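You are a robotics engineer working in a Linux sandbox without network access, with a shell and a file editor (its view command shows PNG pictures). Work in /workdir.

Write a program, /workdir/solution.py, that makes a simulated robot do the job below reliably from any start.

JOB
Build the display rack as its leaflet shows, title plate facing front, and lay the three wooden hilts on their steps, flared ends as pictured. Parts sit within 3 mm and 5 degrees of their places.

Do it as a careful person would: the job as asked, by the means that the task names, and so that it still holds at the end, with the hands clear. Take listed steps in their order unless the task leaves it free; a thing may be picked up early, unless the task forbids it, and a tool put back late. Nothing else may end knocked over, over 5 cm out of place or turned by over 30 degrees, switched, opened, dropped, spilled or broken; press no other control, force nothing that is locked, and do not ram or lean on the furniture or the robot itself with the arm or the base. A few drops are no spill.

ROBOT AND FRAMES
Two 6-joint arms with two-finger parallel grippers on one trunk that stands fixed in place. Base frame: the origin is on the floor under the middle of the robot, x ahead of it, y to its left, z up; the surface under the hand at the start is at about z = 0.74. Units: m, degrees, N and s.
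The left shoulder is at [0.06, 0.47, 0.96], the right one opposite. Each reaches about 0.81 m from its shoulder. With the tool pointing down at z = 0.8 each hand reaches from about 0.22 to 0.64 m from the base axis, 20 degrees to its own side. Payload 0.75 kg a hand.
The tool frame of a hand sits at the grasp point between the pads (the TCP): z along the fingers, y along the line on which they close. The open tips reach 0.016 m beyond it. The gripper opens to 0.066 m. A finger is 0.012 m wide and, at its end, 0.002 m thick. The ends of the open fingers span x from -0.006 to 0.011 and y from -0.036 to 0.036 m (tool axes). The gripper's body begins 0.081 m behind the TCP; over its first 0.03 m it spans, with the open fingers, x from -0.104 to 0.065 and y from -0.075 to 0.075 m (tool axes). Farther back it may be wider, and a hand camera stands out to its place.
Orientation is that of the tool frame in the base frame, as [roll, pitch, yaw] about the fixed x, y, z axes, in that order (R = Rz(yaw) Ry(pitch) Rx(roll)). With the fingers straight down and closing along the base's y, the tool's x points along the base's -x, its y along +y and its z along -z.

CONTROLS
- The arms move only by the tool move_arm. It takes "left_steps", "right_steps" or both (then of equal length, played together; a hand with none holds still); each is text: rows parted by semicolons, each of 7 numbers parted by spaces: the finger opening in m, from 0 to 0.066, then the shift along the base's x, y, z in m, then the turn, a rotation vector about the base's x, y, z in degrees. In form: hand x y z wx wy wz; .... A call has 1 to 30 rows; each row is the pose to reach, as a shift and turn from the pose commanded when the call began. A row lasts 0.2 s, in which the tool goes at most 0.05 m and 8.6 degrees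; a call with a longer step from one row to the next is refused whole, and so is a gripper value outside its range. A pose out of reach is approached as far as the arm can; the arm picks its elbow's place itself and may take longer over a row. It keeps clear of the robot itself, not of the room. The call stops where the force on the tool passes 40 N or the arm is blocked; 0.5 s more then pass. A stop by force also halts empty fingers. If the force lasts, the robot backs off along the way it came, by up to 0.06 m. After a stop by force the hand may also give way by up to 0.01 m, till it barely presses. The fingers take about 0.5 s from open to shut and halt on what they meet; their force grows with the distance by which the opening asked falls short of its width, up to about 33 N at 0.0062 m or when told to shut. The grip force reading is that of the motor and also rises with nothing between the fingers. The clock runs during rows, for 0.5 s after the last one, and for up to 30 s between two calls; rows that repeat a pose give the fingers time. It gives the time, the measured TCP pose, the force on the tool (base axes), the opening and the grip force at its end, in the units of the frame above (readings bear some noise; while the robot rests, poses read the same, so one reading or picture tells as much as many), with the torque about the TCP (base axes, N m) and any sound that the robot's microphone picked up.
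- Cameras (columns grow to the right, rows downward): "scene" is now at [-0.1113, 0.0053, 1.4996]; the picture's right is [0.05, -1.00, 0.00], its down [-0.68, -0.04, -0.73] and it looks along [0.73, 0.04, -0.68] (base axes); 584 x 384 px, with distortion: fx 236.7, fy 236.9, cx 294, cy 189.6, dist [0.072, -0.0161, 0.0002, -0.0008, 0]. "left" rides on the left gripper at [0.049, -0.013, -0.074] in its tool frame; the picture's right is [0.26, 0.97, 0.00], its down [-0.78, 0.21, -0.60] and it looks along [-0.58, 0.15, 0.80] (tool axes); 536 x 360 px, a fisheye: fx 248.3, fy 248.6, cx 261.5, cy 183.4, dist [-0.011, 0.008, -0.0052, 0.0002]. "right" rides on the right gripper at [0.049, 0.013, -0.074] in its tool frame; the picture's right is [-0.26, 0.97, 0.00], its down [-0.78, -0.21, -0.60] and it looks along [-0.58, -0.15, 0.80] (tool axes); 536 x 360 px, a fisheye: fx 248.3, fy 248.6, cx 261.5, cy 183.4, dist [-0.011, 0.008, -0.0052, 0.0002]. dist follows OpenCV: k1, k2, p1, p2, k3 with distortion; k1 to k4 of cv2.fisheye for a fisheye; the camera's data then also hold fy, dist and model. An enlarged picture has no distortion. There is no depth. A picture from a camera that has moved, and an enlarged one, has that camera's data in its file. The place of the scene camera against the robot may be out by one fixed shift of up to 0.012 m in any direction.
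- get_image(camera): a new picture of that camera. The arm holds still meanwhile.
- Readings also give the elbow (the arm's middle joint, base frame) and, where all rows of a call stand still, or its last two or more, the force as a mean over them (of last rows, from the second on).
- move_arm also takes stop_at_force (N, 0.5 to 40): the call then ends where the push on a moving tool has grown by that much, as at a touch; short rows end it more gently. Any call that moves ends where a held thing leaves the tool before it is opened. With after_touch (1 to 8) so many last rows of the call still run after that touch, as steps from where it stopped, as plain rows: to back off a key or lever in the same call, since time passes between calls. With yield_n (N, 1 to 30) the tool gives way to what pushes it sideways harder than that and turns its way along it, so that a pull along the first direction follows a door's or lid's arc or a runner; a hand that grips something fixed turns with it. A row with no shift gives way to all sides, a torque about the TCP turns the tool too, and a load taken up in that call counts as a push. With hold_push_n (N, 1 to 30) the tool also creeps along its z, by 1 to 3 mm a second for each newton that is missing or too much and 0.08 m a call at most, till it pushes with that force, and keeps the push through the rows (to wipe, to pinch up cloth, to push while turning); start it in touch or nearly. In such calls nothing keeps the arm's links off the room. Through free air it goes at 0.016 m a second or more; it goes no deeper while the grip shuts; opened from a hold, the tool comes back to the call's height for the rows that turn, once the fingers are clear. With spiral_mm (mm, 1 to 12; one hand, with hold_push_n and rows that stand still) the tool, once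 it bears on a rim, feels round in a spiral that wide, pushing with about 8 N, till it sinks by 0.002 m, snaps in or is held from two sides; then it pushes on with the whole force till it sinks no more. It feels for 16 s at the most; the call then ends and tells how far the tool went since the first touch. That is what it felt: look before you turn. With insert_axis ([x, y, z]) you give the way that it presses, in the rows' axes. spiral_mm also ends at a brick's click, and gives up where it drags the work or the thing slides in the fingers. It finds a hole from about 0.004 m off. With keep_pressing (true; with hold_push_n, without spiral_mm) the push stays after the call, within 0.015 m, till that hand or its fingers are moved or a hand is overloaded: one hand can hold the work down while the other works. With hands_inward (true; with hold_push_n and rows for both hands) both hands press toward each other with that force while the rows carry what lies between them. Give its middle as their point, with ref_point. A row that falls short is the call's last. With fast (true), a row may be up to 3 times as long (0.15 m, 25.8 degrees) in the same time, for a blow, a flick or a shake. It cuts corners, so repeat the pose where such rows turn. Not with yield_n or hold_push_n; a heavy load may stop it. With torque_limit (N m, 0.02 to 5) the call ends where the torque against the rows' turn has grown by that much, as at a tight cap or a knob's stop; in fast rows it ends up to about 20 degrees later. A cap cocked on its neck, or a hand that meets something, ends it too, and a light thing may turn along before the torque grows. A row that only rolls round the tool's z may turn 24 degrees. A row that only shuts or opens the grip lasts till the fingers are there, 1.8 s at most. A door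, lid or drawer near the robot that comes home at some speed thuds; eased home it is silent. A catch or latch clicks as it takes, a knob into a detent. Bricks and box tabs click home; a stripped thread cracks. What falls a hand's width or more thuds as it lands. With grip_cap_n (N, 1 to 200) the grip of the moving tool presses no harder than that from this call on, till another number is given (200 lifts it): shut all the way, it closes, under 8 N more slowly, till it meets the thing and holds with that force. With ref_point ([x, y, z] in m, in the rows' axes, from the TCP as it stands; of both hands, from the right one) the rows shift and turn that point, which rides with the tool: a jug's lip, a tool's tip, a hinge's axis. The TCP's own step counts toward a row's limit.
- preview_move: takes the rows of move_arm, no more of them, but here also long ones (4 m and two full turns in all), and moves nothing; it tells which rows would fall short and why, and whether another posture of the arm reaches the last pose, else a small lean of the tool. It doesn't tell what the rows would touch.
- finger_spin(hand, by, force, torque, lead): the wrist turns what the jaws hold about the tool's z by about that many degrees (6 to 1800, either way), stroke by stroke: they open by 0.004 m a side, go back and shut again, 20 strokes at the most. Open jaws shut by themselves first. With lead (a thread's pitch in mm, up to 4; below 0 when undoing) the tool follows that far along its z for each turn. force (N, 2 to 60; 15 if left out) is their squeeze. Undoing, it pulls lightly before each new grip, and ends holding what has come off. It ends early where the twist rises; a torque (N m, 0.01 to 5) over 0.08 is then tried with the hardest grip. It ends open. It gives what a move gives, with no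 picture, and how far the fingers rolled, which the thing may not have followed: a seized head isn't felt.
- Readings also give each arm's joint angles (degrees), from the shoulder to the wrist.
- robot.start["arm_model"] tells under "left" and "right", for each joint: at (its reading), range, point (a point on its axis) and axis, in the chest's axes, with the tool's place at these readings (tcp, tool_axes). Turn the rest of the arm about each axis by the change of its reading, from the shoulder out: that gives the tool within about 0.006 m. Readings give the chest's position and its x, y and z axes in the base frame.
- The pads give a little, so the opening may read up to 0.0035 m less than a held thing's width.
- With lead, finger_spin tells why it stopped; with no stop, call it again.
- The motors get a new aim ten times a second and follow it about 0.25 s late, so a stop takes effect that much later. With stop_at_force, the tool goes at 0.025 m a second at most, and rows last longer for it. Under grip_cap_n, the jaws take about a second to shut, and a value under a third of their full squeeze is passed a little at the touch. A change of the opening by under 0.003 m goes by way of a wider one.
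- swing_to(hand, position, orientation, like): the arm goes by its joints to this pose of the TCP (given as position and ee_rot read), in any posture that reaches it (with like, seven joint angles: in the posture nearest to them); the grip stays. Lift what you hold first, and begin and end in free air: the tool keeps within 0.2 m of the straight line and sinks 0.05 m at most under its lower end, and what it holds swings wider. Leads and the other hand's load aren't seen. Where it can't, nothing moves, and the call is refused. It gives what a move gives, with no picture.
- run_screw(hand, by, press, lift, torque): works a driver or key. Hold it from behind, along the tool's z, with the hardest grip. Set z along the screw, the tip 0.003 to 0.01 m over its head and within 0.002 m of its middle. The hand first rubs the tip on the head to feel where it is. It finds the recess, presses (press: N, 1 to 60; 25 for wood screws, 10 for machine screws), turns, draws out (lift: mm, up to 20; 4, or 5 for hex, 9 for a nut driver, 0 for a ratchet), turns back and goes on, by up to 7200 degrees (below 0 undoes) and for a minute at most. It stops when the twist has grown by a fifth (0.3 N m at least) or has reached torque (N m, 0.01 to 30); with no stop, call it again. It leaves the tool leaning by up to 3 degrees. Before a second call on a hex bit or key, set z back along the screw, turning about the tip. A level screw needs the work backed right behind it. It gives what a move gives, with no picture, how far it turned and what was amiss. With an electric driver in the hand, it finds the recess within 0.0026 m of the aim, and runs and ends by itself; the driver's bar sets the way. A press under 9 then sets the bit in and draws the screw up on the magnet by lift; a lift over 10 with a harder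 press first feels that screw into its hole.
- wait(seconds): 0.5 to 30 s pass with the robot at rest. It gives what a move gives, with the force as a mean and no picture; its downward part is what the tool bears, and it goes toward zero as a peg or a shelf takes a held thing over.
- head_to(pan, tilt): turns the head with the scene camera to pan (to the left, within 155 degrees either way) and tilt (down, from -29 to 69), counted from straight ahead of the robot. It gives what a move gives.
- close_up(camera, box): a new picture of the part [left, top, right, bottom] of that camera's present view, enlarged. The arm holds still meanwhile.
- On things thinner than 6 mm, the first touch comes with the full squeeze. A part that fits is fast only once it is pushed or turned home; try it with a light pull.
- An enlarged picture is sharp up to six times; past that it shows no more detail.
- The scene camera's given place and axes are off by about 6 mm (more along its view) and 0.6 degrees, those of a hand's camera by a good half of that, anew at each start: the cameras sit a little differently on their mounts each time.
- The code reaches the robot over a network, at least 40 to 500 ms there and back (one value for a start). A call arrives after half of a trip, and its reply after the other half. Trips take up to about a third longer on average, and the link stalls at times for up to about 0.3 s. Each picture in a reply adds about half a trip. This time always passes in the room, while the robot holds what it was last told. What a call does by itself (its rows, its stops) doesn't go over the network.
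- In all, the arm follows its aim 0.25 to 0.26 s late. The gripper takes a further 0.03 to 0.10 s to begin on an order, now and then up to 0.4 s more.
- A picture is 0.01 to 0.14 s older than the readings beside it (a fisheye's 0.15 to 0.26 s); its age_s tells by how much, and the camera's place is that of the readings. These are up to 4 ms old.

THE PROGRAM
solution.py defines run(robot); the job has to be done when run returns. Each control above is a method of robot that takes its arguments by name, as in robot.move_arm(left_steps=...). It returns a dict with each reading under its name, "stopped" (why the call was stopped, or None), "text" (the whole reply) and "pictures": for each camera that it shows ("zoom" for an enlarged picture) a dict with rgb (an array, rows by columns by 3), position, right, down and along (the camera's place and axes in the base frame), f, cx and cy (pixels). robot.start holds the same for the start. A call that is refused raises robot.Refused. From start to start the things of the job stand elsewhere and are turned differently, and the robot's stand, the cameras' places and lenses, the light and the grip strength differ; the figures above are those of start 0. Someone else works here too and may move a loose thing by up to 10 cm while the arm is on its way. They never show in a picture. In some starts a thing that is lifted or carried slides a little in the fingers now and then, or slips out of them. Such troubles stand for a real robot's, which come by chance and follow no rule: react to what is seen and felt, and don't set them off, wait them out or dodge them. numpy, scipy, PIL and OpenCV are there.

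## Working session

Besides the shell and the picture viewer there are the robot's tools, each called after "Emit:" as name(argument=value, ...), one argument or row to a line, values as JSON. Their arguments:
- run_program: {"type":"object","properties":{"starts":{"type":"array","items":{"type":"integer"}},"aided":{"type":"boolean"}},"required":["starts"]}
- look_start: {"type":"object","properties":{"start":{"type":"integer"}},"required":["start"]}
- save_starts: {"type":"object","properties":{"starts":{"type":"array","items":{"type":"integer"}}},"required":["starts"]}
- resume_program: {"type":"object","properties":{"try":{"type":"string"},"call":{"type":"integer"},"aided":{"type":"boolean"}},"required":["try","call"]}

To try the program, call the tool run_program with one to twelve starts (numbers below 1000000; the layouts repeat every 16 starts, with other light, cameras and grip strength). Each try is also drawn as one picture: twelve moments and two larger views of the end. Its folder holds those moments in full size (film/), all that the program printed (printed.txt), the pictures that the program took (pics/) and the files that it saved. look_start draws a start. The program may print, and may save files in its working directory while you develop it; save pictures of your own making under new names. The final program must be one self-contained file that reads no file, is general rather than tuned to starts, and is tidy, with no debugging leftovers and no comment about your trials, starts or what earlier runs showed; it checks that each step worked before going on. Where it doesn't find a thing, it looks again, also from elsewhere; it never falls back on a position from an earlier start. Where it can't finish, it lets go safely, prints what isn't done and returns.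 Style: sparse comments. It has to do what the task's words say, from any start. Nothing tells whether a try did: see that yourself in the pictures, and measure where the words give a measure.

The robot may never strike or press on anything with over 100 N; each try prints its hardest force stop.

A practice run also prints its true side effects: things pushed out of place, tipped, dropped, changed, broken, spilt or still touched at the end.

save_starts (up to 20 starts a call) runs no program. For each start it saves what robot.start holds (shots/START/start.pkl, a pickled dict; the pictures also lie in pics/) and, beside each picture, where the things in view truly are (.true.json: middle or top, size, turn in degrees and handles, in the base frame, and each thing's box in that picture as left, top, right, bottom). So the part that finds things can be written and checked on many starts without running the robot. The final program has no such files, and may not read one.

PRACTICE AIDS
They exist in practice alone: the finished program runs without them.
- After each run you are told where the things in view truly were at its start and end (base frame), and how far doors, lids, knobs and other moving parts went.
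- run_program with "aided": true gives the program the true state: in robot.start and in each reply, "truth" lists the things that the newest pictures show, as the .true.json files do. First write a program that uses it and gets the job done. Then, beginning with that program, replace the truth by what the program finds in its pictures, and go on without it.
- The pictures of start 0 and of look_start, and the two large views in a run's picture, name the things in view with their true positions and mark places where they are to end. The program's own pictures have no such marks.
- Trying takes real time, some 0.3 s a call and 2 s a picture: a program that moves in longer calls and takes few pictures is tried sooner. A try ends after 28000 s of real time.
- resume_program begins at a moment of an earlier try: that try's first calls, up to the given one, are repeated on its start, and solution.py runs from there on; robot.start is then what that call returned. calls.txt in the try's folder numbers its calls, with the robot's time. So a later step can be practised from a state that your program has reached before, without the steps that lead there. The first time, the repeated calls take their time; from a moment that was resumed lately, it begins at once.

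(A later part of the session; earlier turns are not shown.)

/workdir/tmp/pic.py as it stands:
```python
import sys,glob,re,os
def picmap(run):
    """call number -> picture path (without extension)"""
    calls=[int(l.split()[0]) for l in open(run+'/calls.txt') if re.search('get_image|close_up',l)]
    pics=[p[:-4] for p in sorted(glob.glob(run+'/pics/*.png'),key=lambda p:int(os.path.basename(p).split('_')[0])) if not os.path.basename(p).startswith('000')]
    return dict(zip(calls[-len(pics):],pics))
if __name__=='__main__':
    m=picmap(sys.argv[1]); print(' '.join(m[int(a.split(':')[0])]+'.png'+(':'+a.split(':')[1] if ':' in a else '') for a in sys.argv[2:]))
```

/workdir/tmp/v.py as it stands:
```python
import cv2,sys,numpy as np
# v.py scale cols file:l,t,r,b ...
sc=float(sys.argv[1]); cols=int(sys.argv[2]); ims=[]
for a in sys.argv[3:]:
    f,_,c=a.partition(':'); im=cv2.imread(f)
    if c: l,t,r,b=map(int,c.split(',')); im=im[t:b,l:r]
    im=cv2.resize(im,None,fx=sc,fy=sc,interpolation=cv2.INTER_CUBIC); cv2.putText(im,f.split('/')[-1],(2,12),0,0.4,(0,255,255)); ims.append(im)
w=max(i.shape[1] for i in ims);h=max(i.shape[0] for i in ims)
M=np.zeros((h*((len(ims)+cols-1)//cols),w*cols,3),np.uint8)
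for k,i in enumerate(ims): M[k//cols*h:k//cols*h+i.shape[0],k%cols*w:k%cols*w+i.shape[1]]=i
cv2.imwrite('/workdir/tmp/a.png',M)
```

```bash
cd /workdir; for s in 48; do echo "#### $s"; sed -n '/===== rail/,$p' runs/022_start$s/trace.txt | cut -c1-200 | sed 's/plan \[[^]]*\]//' | head -80; done
```

```text
#### 48
===== rail 88
-- state 88 rail t=176
  look 91 r q0.81/184 cam [-0.8  5.4  9.6] | rail m0.87 0.87/92 [ 0.5  0.8 -0.9  0.1 -1.   0.1]
  look 93 r q0.66/158 cam [0.7 0.6 0.8] | rail m0.64 0.64/103 [ 0.   0.   0.2 -0.   0.2 -0. ]
 close_on 93 right rail tilt 31 az   58 camz -0.4 at [-28.   0.   0.] w 24 centre [ 150.8 -364.4    6. ]
   closed 97 width 22.9 off [ 0.61 -0.09  0.56  0.09 -0.14 -0.22]
  look 100 r q0.76/192 cam [1.2 0.7 1.9] | rail m0.80 0.80/94 [-0.   1.5  0.7 -1.2  0.2 -0.8]
-- state 100 rail t=201
 set_in 100 rail right tilt 28 az   93 camz -0.4 [ 36.  53.  53.  26.  59. -67.]
  look 103 r q0.67/342 0.82/795 cam [-0.7  0.6  2.6] | rail m0.81 0.80/94 0.81/167 [-0.2  0.1  0.7  0.6  0.3 -0.2] | host 0.83/245 [ 14.2 -69.8  19.1] roll -0.2 | host 0.80/265 [13.6 70.7 19.6] roll 0
  look 107 r q0.68/274 0.84/784 cam [0.1 0.3 1.4] | rail m0.82 0.78/96 0.85/172 [-0.1  0.1 -0.1  0.5 -0.1  0.2] | host 0.86/244 [ 14.4 -69.6  18.8] roll 0.0 | host 0.80/260 [13.6 70.7 19.8] roll 0.4
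   inch 108 h 4.5->5.4 aim [ 0.8  0.  -0. ]  err [-0.9 -0.  -0.5] rot [0.1 0.4 0. ] F [-10.  -4.   1.]
   inch 109 h 2.0->1.8 aim [ 0.2  0.  -0. ]  err [0.1 0.  0.5] rot [ 0.1  0.4 -0. ] F [-8. -4.  0.]
   PUSH 110 h -4.0->-2.9 aim [ 0.  0. -0.]  err [ 0.3 -0.  -0.2] rot [-0.2  0.1  0.1] F [-10.  -5.   1.]
   PUSH 111 h -6.5->-3.3 aim [ 0.  0. -0.]  err [ 0.7 -0.  -0.6] rot [-0.3  0.1  0.1] F [-11.  -8.   2.]
   STIR 112 h -5.7 err [ 1.1 -0.  -1.1] F [10.  5. -5.]
   PUSH 113 h -9.0->-7.1 aim [-0.  0. -0.]  err [ 0.3 -0.1 -2.1] rot [-0.2  0.2 -0.1] F [10.  4. -4.]
   PUSH 114 h -12.0->-9.5 aim [-0.  0. -0.]  err [ 0.  -0.1 -1.9] rot [-0.1 -0.1 -0.1] F [ 8.  3. -2.]
  look 116 r q0.70/273 0.83/756 cam [-0.8  0.2  0.2] | rail m0.85 0.84/91 0.85/152 [ 0.5  0.2  0.3 -0.3 -1.   0.4] | host 0.87/237 [ 14.5 -69.4  19.3] roll -2.5 | host 0.80/260 [13.6 70.8 19.5] roll 0
   slide 117 h 122.7->124.8 aim [ 0.1 -0.1 -1.5]  err [-0.5 -0.1 -1.7] rot [ 1.6 -0.3  0.3] F [-8. -6.  0.]
   slide 118 h 112.8->113.0 aim [-0.2 -0.1 -1.6]  err [-0.4 -0.  -0.6] rot [ 1.4 -0.4  0.4] F [-10.  -6.   0.]
   slide 119 h 101.0->100.8 aim [-0.3 -0.  -1.2]  err [-0.4 -0.  -0.3] rot [ 1.4 -0.4  0.4] F [-10.  -7.   1.]
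  look 121 r q0.73/246 0.81/759 cam [0.2 1.5 1.3] | rail m0.78 0.82/73 0.75/163 [-0.1 -0.1 -0.1 -0.1  0.  -0.1] | host 0.89/240 [ 14.  -69.3  19.9] roll -2.5 | host 0.79/270 [13.5 70.8 19.6] roll 0.4
   slide 122 h 87.4->89.8 aim [ 0.3 -0.1 -1.4]  err [0. 0. 0.] rot [ 1.2 -0.2  0.5] F [-11.  -8.  -1.]
   slide 123 h 77.8->77.7 aim [ 0.3 -0.  -0.9]  err [-0.3  0.   0.1] rot [ 1.1 -0.1  0.5] F [-10.  -8.  -0.]
   slide 124 h 65.7->64.9 aim [ 0.1 -0.  -0.6]  err [-0.2 -0.  -0.3] rot [ 1.2 -0.2  0.5] F [-10.  -8.   0.]
  look 126 r q0.70/231 0.82/767 cam [0.4 0.9 1.5] | rail m0.76 0.68/64 0.79/177 [-0.4  0.   0.4  0.1 -0.1  0. ] | host 0.87/263 [ 13.8 -69.2  20.3] roll -2.3 | host 0.80/274 [13.4 70.8 19.7] roll 0.4
   slide 127 h 51.5->52.2 aim [ 0.1 -0.  -0.7]  err [-0.5 -0.  -0. ] rot [ 1.  -0.   0.4] F [-10.  -7.   0.]
   slide 128 h 40.2->39.7 aim [-0.1 -0.  -0.4]  err [-0.2 -0.  -0.1] rot [ 1.  -0.   0.3] F [-11.  -8.   0.]
   slide 129 h 27.7->28.3 aim [-0.1 -0.  -0.3]  err [-0.1 -0.  -0.2] rot [ 0.8 -0.1  0.4] F [-12.  -8.  -0.]
  look 131 r q0.58/241 0.80/775 cam [0.9 0.7 1.4] | rail m0.73 0.65/56 0.76/182 [-0.6  0.4  0.8  0.1 -0.3  0.3] | host 0.81/286 [ 13.9 -69.2  20.4] roll -2.2 | host 0.79/273 [13.3 70.7 19.8] roll 0.5
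   slide 132 h 16.0->16.5 aim [-0.4  0.   0.2]  err [-0.6  0.   0.2] rot [ 1.2 -0.1  0.6] F [-11.  -9.  -0.]
  look 134 r q0.60/240 0.80/772 cam [-0.1  0.4  0.5] | rail m0.73 0.63/52 0.76/179 [ 0.2  0.1 -0.1 -0.  -0.1  0.1] | host 0.81/307 [ 13.6 -69.2  20.3] roll -2.2 | host 0.78/275 [13.4 70.6 19.8] roll 0
   home 134 True [-0.86 -1.19  0.98  1.05 -0.22  0.68] w 22.9
  look 139 r q0.77/410 0.80/862 cam [0.7 0.5 0.4] | rail m0.78 0.85/56 0.76/270 [-0.7 -1.2 -1.9 -0.4 -0.9 -0.8] | host 0.88/375 [ 13.6 -69.4  19.9] roll -0.1 | host 0.77/306 [13.4 70.6 19.6] roll 0.5
   result [ 0.29  0.11 -0.39  1.85 -0.63 -0.1 ] merit 0.78
-- state 139 rail t=247
  look 141 r q0.73/414 cam [-0.7  1.2  0.7] | rail m0.85 0.85/93 [-1.1  0.  -1.1 -0.1  0.6  0.1]
  look 143 r q0.70/416 cam [0.6 0.2 0. ] | rail m0.77 0.77/106 [ 1.  -0.1 -0.3  0.2 -0.1  0.2]
 close_on 143 right rail tilt 29 az   89 camz -0.4 at [-104.    0.    0.] w 24 centre [ 60.2 -67.6  64.1]
   closed 147 width 23.3 off [ 0.84  0.67  0.45 -0.02  0.03  0.18]
  look 148 r q0.72/321 cam [ 0.2 -0.2  0.5] | rail m0.70 0.70/100 [ 0.2  0.3  0.  -0.5 -0.2 -0.7]
-- state 148 rail t=259
 set_in 148 rail right tilt 30 az   92 camz -0.4 [ 36.  51.  58.  28.  55. -69.]
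  look 152 r q0.72/328 0.83/789 cam [-0.1  0.1  0.5] | rail m0.76 0.72/100 0.79/177 [-0.1 -0.1  1.   0.1 -0.5 -0.1] | host 0.90/259 [ 13.4 -69.3  19.8] roll 0.1 | host 0.79/261 [13.6 70.6 19.4] roll 0
   inch 153 h 4.5->4.4 aim [-0.1  0.   0.6]  err [0.1 0.  0.1] rot [0.5 0.5 0. ] F [-9. -5.  0.]
   inch 154 h 2.0->1.7 aim [-0.1  0.   0.7]  err [-0.3 -0.  -0.1] rot [0.5 0.5 0. ] F [-9. -6.  0.]
   PUSH 155 h -4.2->-3.1 aim [-0.2  0.   0.6]  err [-0.2 -0.  -0.1] rot [ 0.5  0.4 -0.1] F [-10.  -6.   2.]
   PUSH 156 h -6.7->-5.2 aim [-0.2  0.   0.6]  err [-0.1 -0.  -0.5] rot [ 0.4  0.4 -0.1] F [-10.  -7.   1.]
   PUSH 157 h -9.2->-8.2 aim [-0.2  0.   0.6]  err [ 0.  -0.  -0.3] rot [ 0.4  0.4 -0.1] F [-9. -6.  1.]
   PUSH 158 h -12.2->-10.6 aim [-0.2  0.   0.6]  err [-0.1 -0.  -0.3] rot [ 0.4  0.4 -0.1] F [-10.  -8.   2.]
  look 160 r q0.72/305 0.84/770 cam [-0.3  0.2  0.2] | rail m0.76 0.69/97 0.80/169 [-0.1 -0.2 -0.5 -0.   0.3 -0.1] | host 0.90/263 [ 13.3 -69.2  19.7] roll 0.2 | host 0.79/252 [13.7 70.7 19.4] roll 0.
   slide 161 h 195.4->195.2 aim [ 0.1 -0.  -0.4]  err [-0.4 -0.  -0.3] rot [ 0.   0.4 -0.2] F [-10.  -7.   0.]
   slide 162 h 183.2->183.0 aim [-0.1 -0.  -0.3]  err [-0.2  0.  -0.1] rot [-0.   0.4 -0.2] F [-10.  -7.   1.]
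   slide 163 h 171.0->169.9 aim [-0.1 -0.  -0.1]  err [-0.4  0.  -0. ] rot [-0.1  0.4 -0.1] F [-9. -8.  2.]
  look 165 r q0.65/280 0.82/795 cam [-0.2  0.5  0.5] | rail m0.70 0.62/87 0.74/210 [ 0.2  0.2  0.6  0.2 -0.4  0.2] | host 0.88/294 [ 13.2 -69.4  19.5] roll 0.0 | host 0.81/270 [13.5 70.7 19.9] roll 0.
   slide 166 h 163.0->165.7 aim [-0.  0. -0.]  err [ 1.1 -0.   0.6] rot [-0.5  0.6 -0. ] F [-12. -10.   2.]
  look 168 r q0.59/287 0.83/796 cam [ 0.  -0.2 -0.1] | rail m0.72 0.64/86 0.75/214 [-0.1  0.2  0.5 -0.  -0.2  0.1] | host 0.79/309 [ 13.3 -69.5  20.2] roll -2.3 | host 0.82/270 [13.4 70.8 19.9] roll -
   slide 169 h 162.5->165.5 aim [ 0.1  0.  -0. ]  err [0.7 0.  0. ] rot [-0.5  0.6 -0.1] F [-14. -13.   3.]
  look 171 r q0.58/309 0.83/794 cam [ 0.1 -0.  -0.2] | rail m0.72 0.64/87 0.75/218 [ 0.1  0.2  0.4  0.2 -0.3  0.1] | host 0.82/307 [ 13.2 -69.3  20.5] roll -2.7 | host 0.82/270 [13.4 70.7 19.9] roll 0
   slide 172 h 162.7->163.1 aim [ 0.3  0.  -0.1]  err [ 0.8  0.  -0.1] rot [-0.2  0.7  0. ] F [-12. -12.   2.]
  look 174 r q0.55/298 0.83/803 cam [0.5 0.2 0.1] | rail m0.73 0.65/87 0.76/219 [-0.2 -0.   0.3 -0.3 -0.1 -0. ] | host 0.79/308 [ 13.2 -69.3  20.9] roll -2.5 | host 0.82/267 [13.4 70.8 20.4] roll -1.4
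   slide 175 h 162.5->162.6 aim [ 0.2  0.  -0. ]  err [ 0.4  0.  -0.2] rot [-0.2  0.4 -0.1] F [-13. -13.   2.]
  look 177 r q0.56/299 0.83/800 cam [0.1 0.3 0.1] | rail m0.73 0.66/87 0.76/215 [-0.1  0.1  0.2 -0.1 -0.   0. ] | host 0.79/311 [ 13.3 -69.2  21. ] roll -2.3 | host 0.82/266 [13.4 70.9 20.6] roll -1.8
   home 177 True [ 0.59 -0.14 -0.51 -0.24  0.22 -0.06] w 23.3
  look 182 r q0.76/417 0.83/812 cam [0.9 0.2 0. ] | rail m0.77 0.83/77 0.74/237 [-0.4  0.9 -0.5 -0.6 -0.2 -0.1] | host 0.87/366 [ 13.2 -69.5  20.1] roll 0.1 | host 0.81/298 [13.4 70.8 20.1] roll 0.5
   result [-0.01  1.6  -0.58 -0.03 -0.38  0.04] merit 0.77
-- state 182 rail t=296
  look 185 l q0.75/731 cam [0.8 1.3 0.2] | rail m0.65 0.65/64 [-0.1  0.   0.8  0.6  5.4  0.3]
  look 187 l q0.72/758 cam [-0.6  1.2  0.3] | rail m0.52 0.52/75 [0.1 0.  0.6 0.5 0.4 0.2]
 close_on 187 left rail tilt  6 az  -97 camz -0.9 at [104.   0.   0.] w 24 centre [59.4  1.9 67. ]
   closed 191 width 23.5 off [ 0.72  0.81 -1.81  0.08 -0.11  0.02]
  look 192 l q0.68/624 cam [-1.1  1.   0.5] | rail m0.59 0.59/65 [-0.4  0.7  3.6 -1.5  1.9  0.7]
-- state 192 rail t=320
 hand_over 192 [-89. -85. 233.] tilt 58 az  -91 camz -0.9
 RECOVER 194 <run_path>.Trouble: the left arm was stopped: stopped in row 12 (left hand): the arm was blocked; the commanded pose is now the measured one [33.2, 24.2]
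-- state 194 rail t=326
 hand_over 194 [-89. -85. 233.] tilt 58 az  -91 camz -0.9
 RECOVER 196 <run_path>.Trouble: the left arm was stopped: stopped in row 6 (left hand): the arm was blocked; the commanded pose is now the measured one [33.2, 23.0]
```

```bash
cd /workdir; rm -f tmp/a.png; grep -E "look (160|170|178|184)" runs/022_start29/trace.txt | cut -c150-300; ./py tmp/v.py 1.3 2 $(./py tmp/pic.py runs/022_start29 169 170 177 178)
```

```text
] roll -0.4 | host 0.77/233 [12.8 70.8 19.7] roll 0.5
] roll -0.4 | host 0.81/225 [12.9 71.  20.3] roll -0.9
oll -1.6 | host 0.81/220 [13.  71.5 21.4] roll -3.7
] roll 0.1 | host 0.83/218 [13.4 71.6 22.1] roll -3.5
```

View /workdir/tmp/a.png

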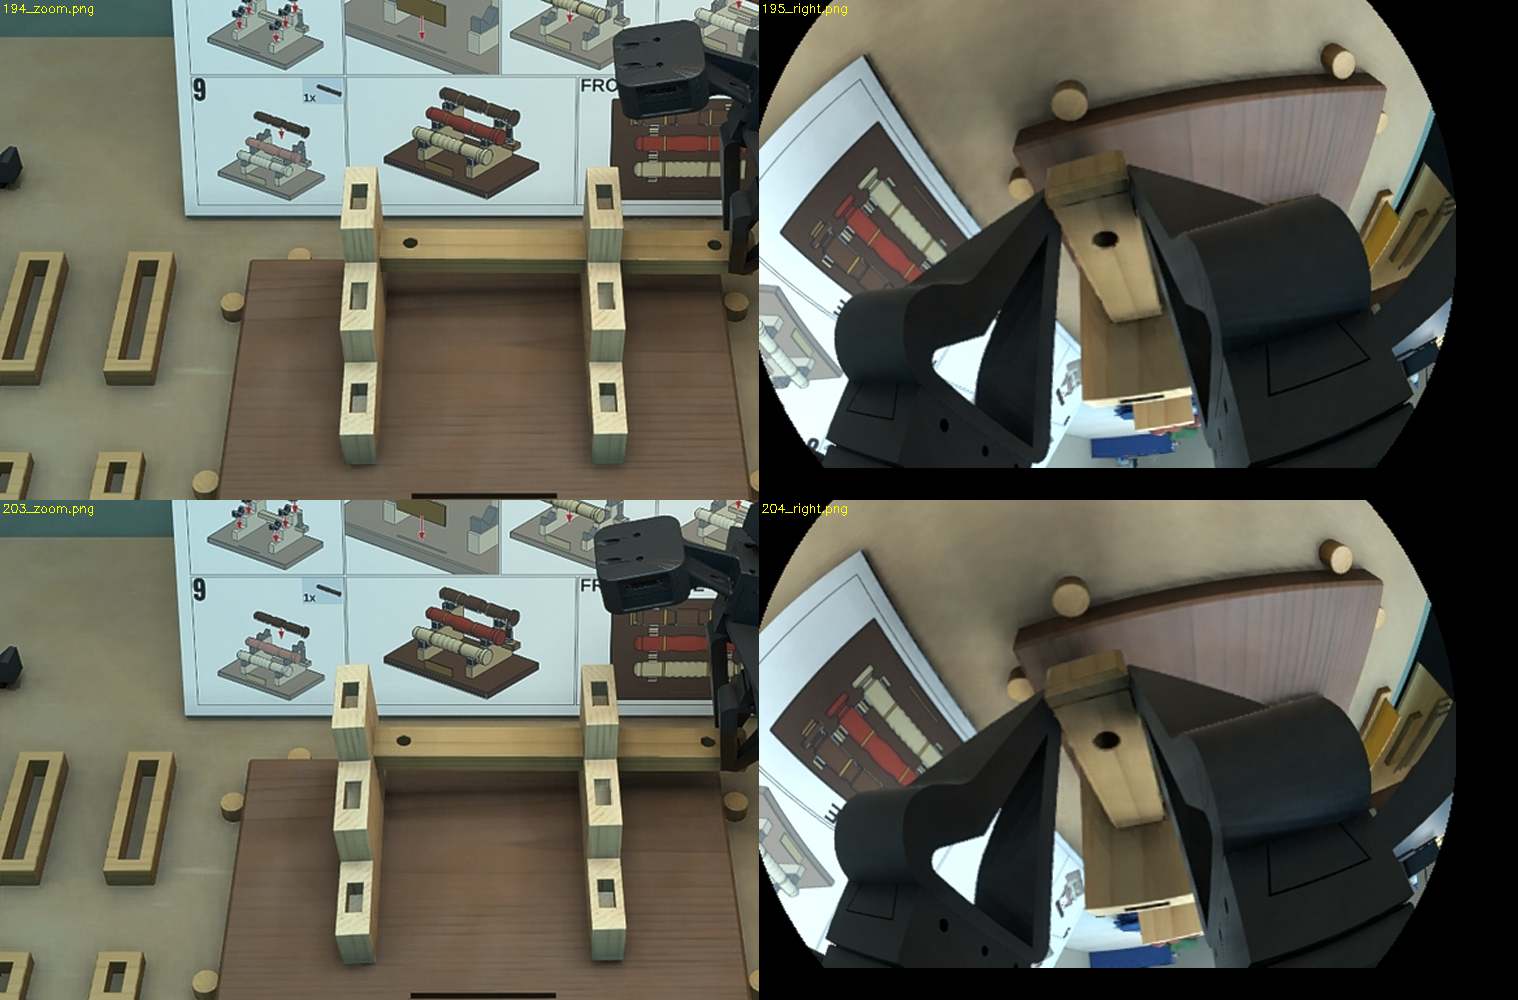

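```bash
cd /workdir; for s in 22; do echo "#### $s"; sed -n '/===== rail/,$p' runs/022_start$s/trace.txt | sed 's/plan \[[^]]*\]//; s/host [0-9./]* //g; s/cam \[[^]]*\]//; s/ F \[.*//' | cut -c1-190 | sed -n '28,90p'; done; cat src/g_find.py | sed -n '1,120p'
```

```text
#### 22
  look 134 r q0.72/317 0.79/786  | rail m0.71 0.77/89 0.67/137 [ 0.3  0.4  0.2  0.1 -0.3  0.3] | [ 13.3 -69.7  19.7] roll -2.2 | [13.7 70.4 19.3] roll 0.4
   slide 135 h 90.2->90.6 aim [-0.  -0.  -0.5]  err [-0.1  0.   1.1] rot [ 1.1 -0.5  0.5]
   slide 136 h 78.6->78.5 aim [-0.1  0.   0.1]  err [-0.4  0.   0.2] rot [ 1.1 -0.5  0.3]
   slide 137 h 66.6->66.4 aim [-0.2 -0.  -0. ]  err [-0.6 -0.  -0.4] rot [ 1.1 -0.5  0.2]
  look 139 r q0.73/325 0.80/796  | rail m0.76 0.77/86 0.76/156 [-0.3  0.  -0.1  0.7  0.4 -0.1] | [ 13.1 -69.7  19.5] roll -2.2 | [13.6 70.4 19.6] roll 0.4
   slide 140 h 54.2->53.5 aim [-0.4  0.   0.3]  err [-0.6  0.   0.5] rot [0.1 0.1 0. ]
   slide 141 h 41.5->41.1 aim [-0.4  0.   0.3]  err [0.1 0.  0.3] rot [0.2 0.2 0.1]
   slide 142 h 29.1->29.1 aim [-0.1  0.   0.2]  err [0.6 0.  0.1] rot [0.1 0.1 0.2]
  look 144 r q0.76/322 0.79/808  | rail m0.73 0.69/80 0.75/159 [-0.1  0.1  0.4  0.2 -0.2  0.1] | [ 13.6 -69.8  19.5] roll -0.9 | [13.6 70.4 19.6] roll 0.4
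   slide 145 h 16.8->16.4 aim [-0.1  0.   0.2]  err [-0.3  0.   0.1] rot [ 0.2  0.3 -0.2]
  look 147 r q0.75/322 0.79/807  | rail m0.70 0.63/78 0.74/161 [-0.   0.   0.1  0.2  0.  -0. ] | [ 13.7 -69.7  19.6] roll -1.9 | [13.6 70.4 19.5] roll 0.3
   slide 148 h 15.3->15.2 aim [-0.2  0.   0.1]  err [-0.3  0.   0.3] rot [ 0.2  0.6 -0.1]
  look 150 r q0.74/325 0.79/804  | rail m0.70 0.62/77 0.74/159 [ 0.   0.1  0.   0.  -0.   0. ] | [ 13.7 -69.7  19.7] roll -2.1 | [13.7 70.4 19.5] roll 0.3
   home 150 True [-0.33 -0.22  0.48  0.23  0.68 -0.06] w 23.0
  look 155 r q0.79/488 0.79/890  | rail m0.76 0.80/70 0.75/245 [-0.2 -0.3 -1.  -0.7 -1.4 -0.3] | [ 13.5 -70.   19.5] roll -0.0 | [13.8 70.4 19.3] roll 0.3
   result [ 0.18  1.57 -0.37  1.61 -0.06 -0.16] merit 0.76
-- state 155 rail t=338
  look 158 l q0.73/695  | rail m0.73 0.73/104 [ 0.6  0.2  0.9  0.3 -0.6  0.2]
  look 160 l q0.71/699  | rail m0.62 0.79/77 [ 0.   0.1 -0.6  0.4 -0.3  0. ]
 close_on 160 left rail tilt  1 az  142 camz -0.8 at [104.   0.   0.] w 24 centre [ 59.7 -65.4  65.4]
   closed 164 width 23.2 off [ 0.26  0.31 -1.13  0.15  0.19 -0.  ]
  look 165 l q0.70/666  | rail m0.73 0.76/53 [-0.3  1.1 -0.2  0.2 -0.1 -0.6]
-- state 165 rail t=366
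 set_in 165 rail left tilt  0 az  -34 camz -0.8 [ 39.  40.  75.  -3.  65. -51.]
  look 169 l q0.75/687 0.82/637  | rail m0.69 0.73/56 0.67/119 [-0.9  0.1  2.6 -0.5  2.  -0.1] | [ 13.6 -69.9  19.8] roll -2.0 | [13.5 70.  19.2] roll -0.2
  look 173 l q0.74/674 0.81/658  | rail m0.69 0.74/56 0.66/120 [-0.   0.2 -1.6 -0.3 -0.7 -0.2] | [ 13.7 -70.   19.5] roll -0.2 | [13.4 70.  19.3] roll -0.2
   inch 174 h 4.5->5.0 aim [0.9 0.  1.1]  err [-1.4 -0.  -0.1] rot [ 0.5 -0.3 -0.3]
   inch 175 h 2.0->2.3 aim [0.1 0.  1.1]  err [-0.4 -0.   0.2] rot [ 0.6 -0.3 -0.3]
   PUSH 176 h -3.8->-1.5 aim [-0.1  0.   1.2]  err [-0.1  0.   0.6] rot [ 0.4 -0.5 -0.4]
   STIR 177 h -2.0 err [-0.1  0.   2.5]
   PUSH 178 h -6.3->-2.1 aim [-0.1  0.   1.2]  err [-0.1  0.   1.4] rot [ 0.3 -0.6 -0.4]
   PUSH 179 h -8.8->-3.4 aim [-0.1  0.   1.2]  err [-0.9  0.   1.6] rot [ 0.1 -0.9 -0.4]
   STIR 180 h -2.8 err [-2.5  0.   4.2]
  look 184 l q0.76/625 0.82/655  | rail m0.71 0.76/56 0.68/117 [-0.1 -1.  -2.2  0.  -1.1  0.5] | [ 13.9 -70.2  19.7] roll 0.9 | [13.  70.4 19.2] roll -0.0
   inch 185 h 4.5->7.3 aim [-0.1  0.   3.1]  err [-1.4 -0.  -0.3] rot [ 1.  -0.1  0.2]
   inch 186 h 2.0->6.3 aim [-0.8  0.   3. ]  err [-1.4 -0.  -0.7] rot [ 0.7 -0.3  0.3]
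  look 190 l q0.76/697 0.83/641  | rail m0.72 0.76/56 0.70/121 [-0.1 -0.1 -0.1 -0.1 -0.   0. ] | [ 13.9 -70.3  19.5] roll -0.7 | [13.  70.3 19.2] roll -0.2
   inch 191 h 4.5->6.9 aim [ 0.6  0.  -0.4]  err [-0.8 -0.   0.1] rot [-0.7 -0.2 -0.3]
   inch 192 h 2.0->2.1 aim [ 0.2 -0.  -0.3]  err [-1.  -0.  -0.2] rot [-0.7 -0.1 -0.2]
   PUSH 193 h -4.0->0.2 aim [-0.4 -0.  -0.4]  err [-1.2 -0.   1.2] rot [-1.  -0.2 -0.5]
   STIR 194 h 0.1 err [-0.8  0.   2.2]
  look 198 l q0.76/681 0.83/642  | rail m0.74 0.79/56 0.71/119 [ 0.1  0.1 -2.1 -0.2 -1.2  0. ] | [ 14.1 -70.4  19.5] roll -0.2 | [13.  70.3 19.2] roll -0.2
   inch 199 h 4.5->5.9 aim [-1.4 -0.   2.9]  err [-1.3 -0.  -0.6] rot [ 1.  -0.3  0.7]
   inch 200 h 2.0->3.8 aim [-2.1 -0.   2.6]  err [-0.6 -0.  -0.4] rot [ 0.9 -0.4  0.7]
  look 204 l q0.75/695 0.83/646  | rail m0.72 0.77/54 0.69/121 [ 0.2  1.   0.9  0.   0.4 -0.5] | [ 14.  -70.3  19.4] roll -0.6 | [13.  70.2 19.2] roll -0.2
   inch 205 h 4.5->6.1 aim [2.2 0.  1. ]  err [-0.9 -0.   0.3] rot [-0.1  0.  -1.1]
   inch 206 h 2.0->5.6 aim [1.7 0.  1.2]  err [-1.2 -0.   0.7] rot [-0.4 -0.  -1.2]
   PUSH 207 h -2.0->4.3 aim [1.  0.  1.5]  err [-2.8 -0.   0.9] rot [-0.9 -0.3 -1.3]
   STIR 208 h 2.3 err [-1.4  0.   3.2]
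  look 212 l q0.76/700 0.83/640  | rail m0.74 0.78/54 0.72/119 [-0.1 -1.  -1.5 -0.1 -0.7  0.5] | [ 14.  -70.4  19.3] roll -0.6 | [13.1 70.3 19.2] roll -0.2
   inch 213 h 4.5->5.1 aim [-0.8 -0.  -0.4]  err [-1.3 -0.   0.5] rot [-0.3 -0.2  0.6]
   inch 214 h 2.0->2.6 aim [-1.5 -0.  -0.1]  err [-1.  -0.   0.5] rot [-0.4 -0.3  0.7]
  look 218 l q0.76/677 0.82/653  | rail m0.72 0.82/52 0.68/124 [ 0.1  0.6 -2.  -0.  -1.2 -0.3] | [ 14.1 -70.4  19.3] roll -0.3 | [13.1 70.3 19.2] roll -0.3
   inch 219 h 4.5->7.0 aim [0.1 0.  4.4]  err [-1.  -0.   0.1] rot [ 1.7 -0.1 -0.1]
   inch 220 h 2.0->5.9 aim [-0.4  0.   4.4]  err [-0.9 -0.  -0.1] rot [ 1.4 -0.2 -0. ]
  look 224 l q0.74/698 0.83/659  | rail m0.73 0.74/53 0.73/130 [-0.5 -0.3 -0.5  0.1 -0.1  0.1] | [ 14.1 -70.3  19.3] roll -0.8 | [13.  70.2 19.3] roll -0.2
   inch 225 h 4.5->6.0 aim [ 2.  0. -0.]  err [-0.7 -0.  -0.1] rot [-0.4  0.1 -1.1]
   inch 226 h 2.0->3.4 aim [ 1.6  0.  -0.1]  err [-0.9 -0.   0. ] rot [-0.4 -0.  -1.1]
   PUSH 227 h -3.3->2.1 aim [ 1.2  0.  -0. ]  err [-0.7 -0.   0.6] rot [-1.  -0.2 -1. ]
   STIR 228 h 1.4 err [0.9 0.  2.5]
 RECOVER 228 <run_path>.Trouble: the rail doesn't go in [33.300000000000004, 23.2]
-- state 228 rail t=478
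 hand_over 228 [  6. -98. 159.] tilt 87 az -110 camz -0.5


# ---------------------------------------------------------------- finding parts

class Overhead(View):
    """What one eye saw of a rectangle of the table, redrawn as if it looked straight down."""

    def __init__(self, views, low, high, pitch):
        self.eye, self.pitch = views[0].frame.world[:3, 3], pitch
        x, y = np.meshgrid(np.arange(low[0], high[0], pitch), np.arange(high[1], low[1], -pitch))
        P = np.dstack([x, y, 0 * x])
        rgb, seen = np.zeros(P.shape, np.float32), np.zeros(x.shape, np.uint8)
        for view in views:
            uv = view.project(P)
            here = view.inside(uv, 2)
            blur = round(0.3 * pitch * view.f[0] / self.eye[2], 1)
            rgb[here], seen[here] = lookup(view.smooth(blur * (blur > 0.5)), uv[here]), 1
        super().__init__(dict(rgb=rgb, f=self.eye[2] / pitch, cx=(self.eye[0] - low[0]) / pitch,
                              cy=(high[1] - self.eye[1]) / pitch), Frame(pose(self.eye, np.diag([1.0, -1, -1]))))
        self.ground, self.seen = P, cv2.erode(seen, np.ones((5, 5), np.uint8))

    def showing(self, things):
        """A mask that leaves out what these things cover."""
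        P = self.ground[1::3, 1::3]
        covered = hidden(self.eye, P.reshape(-1, 3), things).reshape(P.shape[:2]).astype(np.uint8)
        return 1 - cv2.dilate(cv2.resize(covered, tuple(self.size), interpolation=cv2.INTER_NEAREST), np.ones((3, 3), np.uint8))

    def prepare(self, likeness):
        """Edge strength near each pixel for 16 directions, first of either sign and then darker inside."""
        self.alike = cv2.dilate(likeness.astype(np.float32), np.ones((5, 5), np.uint8)) * self.seen
        level = np.log(self.image + 12)
        gx, gy = (cv2.Sobel(level, cv2.CV_32F, i, 1 - i, scale=1 / 8) for i in (1, 0))
        xx, xy, yy = ((a * b).mean(-1) for a, b in ((gx, gx), (gx, gy), (gy, gy)))
        maps = np.zeros((2, 16) + self.seen.shape, np.float32)
        for k in range(16):
            c, s = np.float32([np.cos(k * np.pi / 8), np.sin(k * np.pi / 8)])
            along = c * c * xx + 2 * c * s * xy + s * s * yy
            edge = along / (along + 5 * (xx + yy - along) + 0.04 ** 2) * self.alike
            for signed, e in enumerate((edge, edge * ((c * gx + s * gy).sum(-1) > 0))):
                maps[signed, k] = cv2.GaussianBlur(e, (0, 0), 0.9)
        self.maps = maps.ravel()
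        return self

    def scores(self, shape, T, reach, spacing):
        """How well the edges of a shape fit at each shift of up to so many pixels."""
        thing = Frame(T, shape=shape)
        m = Marks(self, thing, [thing], spacing)
        steps, (w, h) = np.arange(-reach, reach + 1), self.size
        if len(m) < 8:
            return np.zeros((len(steps), len(steps)))
        turn = np.rint(np.arctan2(m.normal[:, 1], m.normal[:, 0]) * 8 / np.pi).astype(int) % 16
        index = (turn + 16 * (m.sign != 0)) * w * h + np.rint(m.uv).astype(int) @ [1, w]
        found = self.maps.take(index[:, None] + (steps[:, None] * w + steps).ravel(), mode="clip")
        return (m.weight @ found / (m.weight.sum() + 2)).reshape(len(steps), -1)

    def proposals(self, kind, poses, spots, reach):
        """Scores and poses of the best fits round each spot, the best first."""
        out, n = [], int(reach / self.pitch) + 1
        for spot in spots:
            u, v = np.rint(self.project(spot)).astype(int)
            if self.alike[max(v - n, 0):v + n, max(u - n, 0):u + n].sum() * self.pitch ** 2 < 0.3 * kind.radius ** 2:
                continue
            starts = [shifted(T, spot) for T in poses]
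            all_scores = np.array([self.scores(kind.shape, T, n, kind.radius / self.pitch / 4) for T in starts])
            for _ in range(6):
                k, i, j = np.unravel_index(all_scores.argmax(), all_scores.shape)
                scale = self.pitch * (1 - apply(starts[k], kind.centre)[2] / self.eye[2])
                out.append((all_scores[k, i, j], shifted(starts[k], np.array([j - n, n - i, 0]) * scale)))
                all_scores[:, max(i - 3, 0):i + 4, max(j - 3, 0):j + 4] = 0
        return sorted(out, key=lambda p: -p[0])


def grid(low, high, step):
    x, y = (np.linspace(a, b, 1 + max(1, int(np.ceil((b - a) / step)))) for a, b in zip(low[:2], high[:2]))
    return np.array([(a, b, 0) for a in (x[1:] + x[:-1]) / 2 for b in (y[1:] + y[:-1]) / 2])


FLAT, TUMBLED = spread([2, 2, 0.4], [0.4, 0.4, 5]), spread(5, 7)
AREA = np.array([[-0.27, -0.56], [0.3, 0.54]])


class Part(Frame):
    def __init__(self, kind, T, sigma):
        super().__init__(T, None, kind.shape, kind.name)
        self.kind, self.placed, self.merit, self.misses = kind, False, 0.0, []
        self.loosen(sigma)

    @property
    def centre(self):
        return apply(self.world, self.kind.centre)

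    def loosen(self, sigma):
        """A prior about the part's middle, in the kit's axes."""
        return self.expect(carried(sigma, shifted(self.world, -self.centre)))

    def rate(self, fit):
        """The merit, from 0 to 1, tells how well the edges and the colour bear the pose out."""
        marks, self.merit = [m for m in fit.marks if m.thing is self], 0.0
        if marks:
            quality, count = fit.quality(self)
            whole = sum(len(Marks(m.view, self, [self])) for m in marks)
            alike = np.concatenate([np.max([self.kind.likeness(lookup(m.view.image, m.uv + k * MM * m.scale[:, None] * m.normal),
                                                               m.view.mat) for k in (-2, 2)], axis=0) for m in marks])
            self.merit = quality * min(1, 2.5 * count / max(whole, 1), 2.0 * alike.mean(), count / 25)
        return self.merit


class Bench:
    """What is known of the things on the table, in the kit's frame."""

    def __init__(self, robot):
        self.robot, self.kinds = robot, sorts()
        self.mat, self.room = Frame(shape=mat_shape()), Frame(shape=room_shape())
        self.plinth = Frame(shape=plinth_shape())
        self.plinth.play = spread([0.4, 0.4, 0.02], [0.01, 0.01, 0.1])
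        self.parts, self.refuted, self.head, self.whole = [], [], None, None

    @property
    def things(self):
        return [self.mat, self.plinth] + self.parts
```

```bash
cd /workdir; cat tmp/ed.py; cat tmp/sim.py; sed -n '120,239p' src/g_find.py; head -20 src/a_geom.py
```

```text
def sub(f,a,b,n=1):
    p='/workdir/'+f; s=open(p).read()
    assert s.count(a)>=1,('missing',f,a[:60])
    assert n!=1 or s.count(a)==1,('twice',f,a[:60])
    open(p,'w').write(s.replace(a,b))
def cut(f,start,end,new):
    p='/workdir/'+f; s=open(p).read(); i=s.index(start); j=s.index(end,i+1) if end else len(s)
    open(p,'w').write(s[:i]+new+s[j:])
"""kinematic dry run of the job on the true layouts, no vision"""
from dev import *
import time
def truth(n):
    d=json.load(open('/workdir/shots/%d/pics/000_scene.true.json'%(n%16))); return d['things'] if isinstance(d,dict) else d
def toolinfo(T):
    z=T[:3,2]; return 'tilt %2.0f az %4.0f camz %.1f'%(between(z,-EZ),np.degrees(np.arctan2(z[1],z[0])),(T@nominal_mount(1))[2,2])
class Fake:
    def __init__(s,n):
        s.start=pickle.load(open('/workdir/shots/%d/start.pkl'%n,'rb')); s.t=0; s.calls=0; s.looks=0; s.worst=[]
        s.ch={k:Chain(s.start['arm_model'][k],s.start['chest position']) for k in ('left','right')}
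        s.q={k:np.radians(np.array(s.start[k+'_joint angles'])[JOINTS]) for k in s.ch}; s.w={k:0.066 for k in s.ch}; s.catch={k:0 for k in s.ch}
    def reply(s):
        r={'stopped':None,'time':s.t,'text':''}; s.calls+=1
        for k in s.ch:
            T=s.ch[k].fk(s.q[k]); r[k+'_position']=T[:3,3]; r[k+'_ee_rot']=Rotation.from_matrix(T[:3,:3]).as_euler('xyz',degrees=True)
            r[k+'_joint angles']=np.degrees(np.insert(s.q[k],2,0)); r[k+'_grip_width']=max(s.w[k],s.catch[k]); r[k+'_contact_force']=np.zeros(3)
        return r
    def swing_to(s,**k): return s.reply()
    def move_arm(s,**k):
        for side in s.ch:
            if side+'_steps' in k:
                A=s.ch[side].fk(s.q[side]); rows=[np.array(r.split(),float) for r in k[side+'_steps'].split(';')]; s.t+=0.2*len(rows)+0.8
                for r in rows:
                    T=pose(A[:3,3]+r[1:4],rotv(np.radians(r[4:]))@A[:3,:3]); q=min(s.ch[side].solutions(T,-0.01),key=lambda q:np.abs(q-s.q[side]).sum(),default=None); s.w[side]=r[0]
                    if q is None or np.abs(q-s.q[side]).max()>0.8: print('   !! row unreachable/jump',side,None if q is None else np.degrees(q-s.q[side]))
                    if q is not None: s.q[side]=q
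        return s.reply()
Arm.calibrate=lambda s,v:None
Arm.play=lambda s,q:(np.zeros(6),np.full(6,1e-9))
class F: views=[None]
def look(self,arm,parts=(),goal=None):
    r=getattr(self.robot,'r',self.robot); r.t+=0.5; r.looks+=1
    for p in parts:
        p.merit=0.8
        g=getattr(self,'seating',None)
        if g is not None and g.firm and p.parent is not None and g.error(p.world)[0]<0: p.T=inv(p.parent.world)@shifted(p.world,g.way*g.error(p.world)[0]*MM)
    return F
if os.environ.get('SMOKE'):
    real=Job.look; fake=look; SEEN={}
    def get_image(s,camera):
        p=dict(s.start['pictures'][camera]); T=s.ch[camera].fk(s.q[camera])@nominal_mount(1 if camera=='left' else -1)
        p.update(position=T[:3,3],right=T[:3,0],down=T[:3,1],along=T[:3,2]); return {'pictures':{camera:p},'text':''}
    def close_up(s,camera,box):
        p=s.start['pictures']['scene']; k=584/(box[2]-box[0])
        return {'pictures':{'zoom':dict(rgb=p['rgb'],f=p['f']*k,cx=(p['cx']-box[0])*k,cy=(p['cy']-box[1])*k)},'text':''}
    Fake.get_image=get_image; Fake.close_up=close_up
    def look(self,arm,parts=(),goal=None):
        b=self.bench
        key=(goal and goal.name,len(parts))
        if key not in SEEN:
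            fr=b.things+[b.head,arm.camera,arm.tool]; keep=[f.T for f in fr]; e=arm.error,arm.doubt,arm.q
            SEEN[key]=real(self,arm,parts,goal)
            for f,T in zip(fr,keep): f.T=T
            arm.error,arm.doubt,arm.q=e
        fake(self,arm,parts,goal); return SEEN[key]
Job.look=look
def search(s,k):
    p=PUT.pop(); LINE.append('PUT %s'%(p.centre*1000).round()); s.bench.parts.append(Part(k,shifted(p.world,-EZ*(p.shape.points@p.world[2,:3]+p.world[2,3]).min()),FLAT))
PUT=[]; _put=Job.put_down
def put(s,arm,g): p=arm.held; _put(s,arm,g); search(s,p.kind) if not PUT.append(p) else 0
Job.put_down=put
Job.search=search
_close=Job.close_on
def close_on(self,arm,part,grasp):
    getattr(self.robot,'r',self.robot).catch[arm.name]=(grasp.width-1)*MM; _close(self,arm,part,grasp)
    LINE.append('%s[%s w%.0f p%s]'%(arm.name[0].upper(),toolinfo(arm.tool.world),grasp.width,(apply(grasp.T,[0.003,0,0.013])*1000).round().astype(int)))
Job.close_on=close_on
_set=Job.set_in
def set_in(self,arm,goal):
    g=Grasp(inv(arm.held.world)@arm.tool.world,arm.width+1); T=goal.world@g.T; q=arm.solve(T,0)
    LINE.append('-> %s bend %.2f wrist %.2f room %.1f'%(toolinfo(T),q[2]-.2,q[4],self.obstacles(arm).clearance(arm.hand(T,g.opening-4))*1000))
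    self.seating=goal; _set(self,arm,goal); self.seating=None
Job.set_in=set_in
if os.environ.get('SMOKE'):
    os.makedirs('tmp/smoke',exist_ok=True); os.chdir('tmp/smoke'); exec(open('/workdir/exp/debug.py').read())
def build(n):
    r=Fake(n); r.Refused=KeyError; r=Wrap(r) if os.environ.get('SMOKE') else r; j=Job(r); tr=truth(n); U=min([t['centre'] for t in tr if t['name']=='stepped upright'],key=lambda c:c[1]); O=np.array([U[0]-0.0575,U[1]-0.215,0.752])
    K={k.name:k for k in j.bench.kinds}
    def add(name,R,c): k=K[name]; j.bench.parts.append(Part(k,pose(c-R@k.centre,R),FLAT))
    for t in tr:
        c=np.array(t['centre'])-O; n=t['name']; R=rot(EZ,t['yaw']+90)
        if n=='stepped upright': add('upright',np.eye(3),c)
        if n=='hilt saddle': add('saddle',R@rot(EX if t['tilt']>80 else EY,t['tilt']),c)
        if n=='locking peg': add('peg',R,c)
        if n=='oak tie rail': add('rail',rot(EZ,t['yaw']),c)
        if 'wooden hilt' in n: add(n.replace('wooden ',''),rot(EZ,t['yaw'])@rot(EY,90),c)
    for k in j.bench.kinds:
        if j.bench.missing(k) and k.homes: j.bench.parts.append(Part(k,k.homes[0],FLAT))
    for a in j.arms.values(): a.follow([a.rest])
    for a in j.arms.values(): a.base=pose(-O); a.place(a.q)
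    p=r.start['pictures']['scene']; j.bench.head=Frame(pose(-O)@camera_pose(p)); j.bench.whole=View(p,j.bench.head)
    return j
if __name__=='__main__':
  for n in map(int,sys.argv[1:]):
    j=build(n); print('== layout',n)
    for g in j.goals:
        LINE=[]; t=time.time(); t0=j.robot.t
        try: j.achieve(g)
        except Trouble as e: print('FAILED',e,LINE); break
        if g.name==os.environ.get('STOP'): j.goals[:]=j.goals[:j.goals.index(g)+1]
        print('%-16s %4.1fs %3.0f'%(g.name.replace(' of step','')[:16],time.time()-t,j.robot.t-t0),' '.join(LINE),flush=True)
    print('sim',j.robot.t,'calls',j.robot.calls,'looks',j.robot.looks)
        return [self.mat, self.plinth] + self.parts

    def loose(self, kind):
        return [p for p in self.parts if p.kind is kind and not p.placed]

    def missing(self, kind):
        return kind.count - sum(p.kind is kind for p in self.parts)

    def balance(self, views):
        """Notes the mat's colour in views from one eye."""
        P = grid((-0.17, -0.42), (0.29, 0.41), 0.02) + EZ * MM
        P = P[~hidden(views[0].frame.world[:3, 3], P, self.things + [self.room] + views[0].bystanders)]
        seen = np.vstack([lookup(v.image, uv)[v.inside(uv)] for v in views for uv in [v.project(P)]])
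        for view in views:
            view.mat = np.median(seen if len(seen) > 10 else view.image.reshape(-1, 3), axis=0)

    def zooms(self, view, P):
        """Enlarged pictures from the head that cover these points."""
        uv = view.project(P)
        uv = uv[view.inside(uv)]
        tile, low, high = view.size * 0.58 * view.f[0] / view.size[0], uv.min(0), uv.max(0)
        counts = np.maximum(np.ceil(((high - low) / tile - 0.1) / 0.9), 1).astype(int)
        last = np.clip(high - tile, 0, view.size - tile)
        corners = map(np.array, itertools.product(*map(np.linspace, np.minimum(low, last), last, counts)))
        boxes = [np.r_[c, c + tile].astype(int).tolist() for c in corners if ((uv >= c) & (uv < c + tile)).all(1).sum() > 3]
        return [View(self.robot.close_up(camera="scene", box=box)["pictures"]["zoom"], view.frame) for box in boxes]

    def close_up(self, point, bystanders):
        """The sharpest picture from the head round this point."""
        tile = self.whole.size / 5.5
        corner = np.clip(self.whole.project(point) - tile / 2, 0, self.whole.size - tile)
        reply = self.robot.close_up(camera="scene", box=np.r_[corner, corner + tile].astype(int).tolist())
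        view = View(reply["pictures"]["zoom"], self.head.expect(spread(0.5, 0.04)))
        view.bystanders = bystanders
        return view

    def find_kit(self):
        """Fixes the kit's frame. Returns the pose of the robot's base in it."""
        kit = Shape(0)
        kit.rows, kit.solids = self.mat.shape.rows[:8] + self.plinth.shape.rows, self.plinth.shape.solids
        kit = Kind("kit", 1, kit, None, [], [], [])
        for pan, tilt in ((0, 47), (0, 40), (15, 52), (-15, 52)):
            self.robot.head_to(pan=pan, tilt=tilt)
            picture = self.robot.get_image(camera="scene")["pictures"]["scene"]
            guess = shifted(camera_pose(picture), [-0.5, 0, -0.752])
            self.head = Frame(guess)
            self.whole = View(picture, self.head)
            plan = Overhead([self.whole], (-0.55, -0.75), (0.6, 0.75), 0.004)
            plan.prepare(plan.seen)
            poses = [at(0, 0, 0, yaw) for yaw in np.arange(-12, 13, 2)]
            for _, T in plan.proposals(kit, poses, grid((-0.21, -0.21), (0.21, 0.21), 0.14), 0.072)[:8]:
                self.head.T = inv(T) @ guess
                self.head.expect(np.diag(spread(6, 0.6) ** 2) + carried(spread([4, 4, 2], [0.2, 0.2, 1.5]), self.head.T))
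                if Fit([self.whole], self.things, self.things, [self.head]).search().refine().quality()[0] > 0.42:
                    return self.head.T @ inv(camera_pose(picture))
        raise Trouble("the plinth is nowhere to be seen")

    def photograph(self, bystanders):
        views = self.zooms(self.whole, grid(*AREA, 0.04))
        for view in views:
            view.bystanders = bystanders
        self.head.expect(4 * self.head.cov + np.diag(spread(0.5, 0.05) ** 2))
        Fit(views, self.things, self.things + [self.room], [self.head]).search(2).refine()
        self.balance(views)
        return views

    def supported(self, kind, T, eye):
        """The pose moved along the line of sight onto the plinth, the mat or the table."""
        centre = apply(T, kind.centre)
        for level, thing in ((PLINTH_TOP, self.plinth), (0.0, self.mat), (TABLE, None)):
            move = (centre - eye) * level * MM / (centre[2] - eye[2])
            if thing is None or thing.shape.solids[0].distance((centre + move) * [1, 1, 0] - EZ * MM * np.sign(0.5 - level)) < 0:
                return shifted(T, move)

    def examine(self, kind, T, views, sigma):
        part = Part(kind, T, sigma)
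        part.rate(Fit(views, [part], self.things + [self.room, part], [part]).search(2, 400).refine((2.0, 0.9)))
        return part

    def overlaps(self, part):
        others = Obstacles(solids_of((p.world, p.shape) for p in self.parts + [self.plinth]))
        twin = any(np.linalg.norm(p.centre - part.centre) < 12 * MM for p in self.parts)
        return twin or others.clearance([(part.world, part.shape)], 0.0) < -3 * MM

    def candidates(self, kind, views, area, downs, sigma):
        """Fitted guesses at parts of this kind in the area that lie with one of these sides down."""
        border = kind.radius + 0.06
        plan = Overhead(views, area[0] - border, area[1] + border, kind.pitch)
        known = [p for p in self.parts if p.kind.colour == kind.colour] + views[0].bystanders
        plan.prepare(kind.likeness(plan.image, views[0].mat) * plan.showing(known))
        step = np.clip(0.16 * plan.eye[2], 0.05, 0.12)
        proposals = plan.proposals(kind, kind.rests(downs), grid(*area, step), step / 2)
        found, tried = [], []
        for score, T in proposals:
            T = self.supported(kind, T, plan.eye)
            centre = apply(T, kind.centre)
            rivals = sum(np.linalg.norm(centre - c) < 0.6 * kind.radius for c in tried)
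            if score > max(0.22, 0.55 * proposals[0][0]) and rivals < 3 + len(downs) // 3 and len(tried) < 14 + 5 * self.missing(kind):
                tried.append(centre)
                found.append(self.examine(kind, T, views, sigma))
        return found

    def hunt(self, kinds, views, area=AREA, thorough=False, enough=0.6):
        """Adds the missing parts of these kinds, and those that could be taken for them, that the views show."""
        kinds = [k for k in self.kinds if any(k.colour == other.colour for other in kinds)]
        self.adopt([self.examine(k, T, views, spread([1, 1, 0.4], [0.4, 0.4, 1]))
                    for k in kinds if self.missing(k) for T in k.homes], max(enough, 0.6))
        found = []
        for kind in filter(self.missing, kinds):
            found += self.candidates(kind, views, area, kind.downs if thorough else kind.downs[:2], FLAT)
        self.adopt(found, max(enough, 0.7) if thorough else enough)
        for kind in filter(self.missing, kinds) if thorough else ():
            found += self.candidates(kind, views, area, kind.downs + kind.leanings(), TUMBLED)
        self.adopt(found, enough)

    def adopt(self, found, enough):
        for part in sorted(found, key=lambda p: -p.merit):
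            doubted = sum(p.kind is part.kind and np.linalg.norm(p.centre - part.centre) < 15 * MM for p in self.refuted)
            if part.merit > enough + 0.1 * doubted and self.missing(part.kind) and not self.overlaps(part):
                self.parts.append(part)
import copy
import functools
import itertools

import cv2
import numpy as np
from scipy.spatial import ConvexHull
from scipy.spatial.transform import Rotation

MM = 0.001
EX, EY, EZ = np.eye(3)


# ---------------------------------------------------------------- poses

def unit(v):
    v = np.asarray(v, float)
    return v / np.maximum(np.linalg.norm(v, axis=-1, keepdims=True), 1e-12)
```

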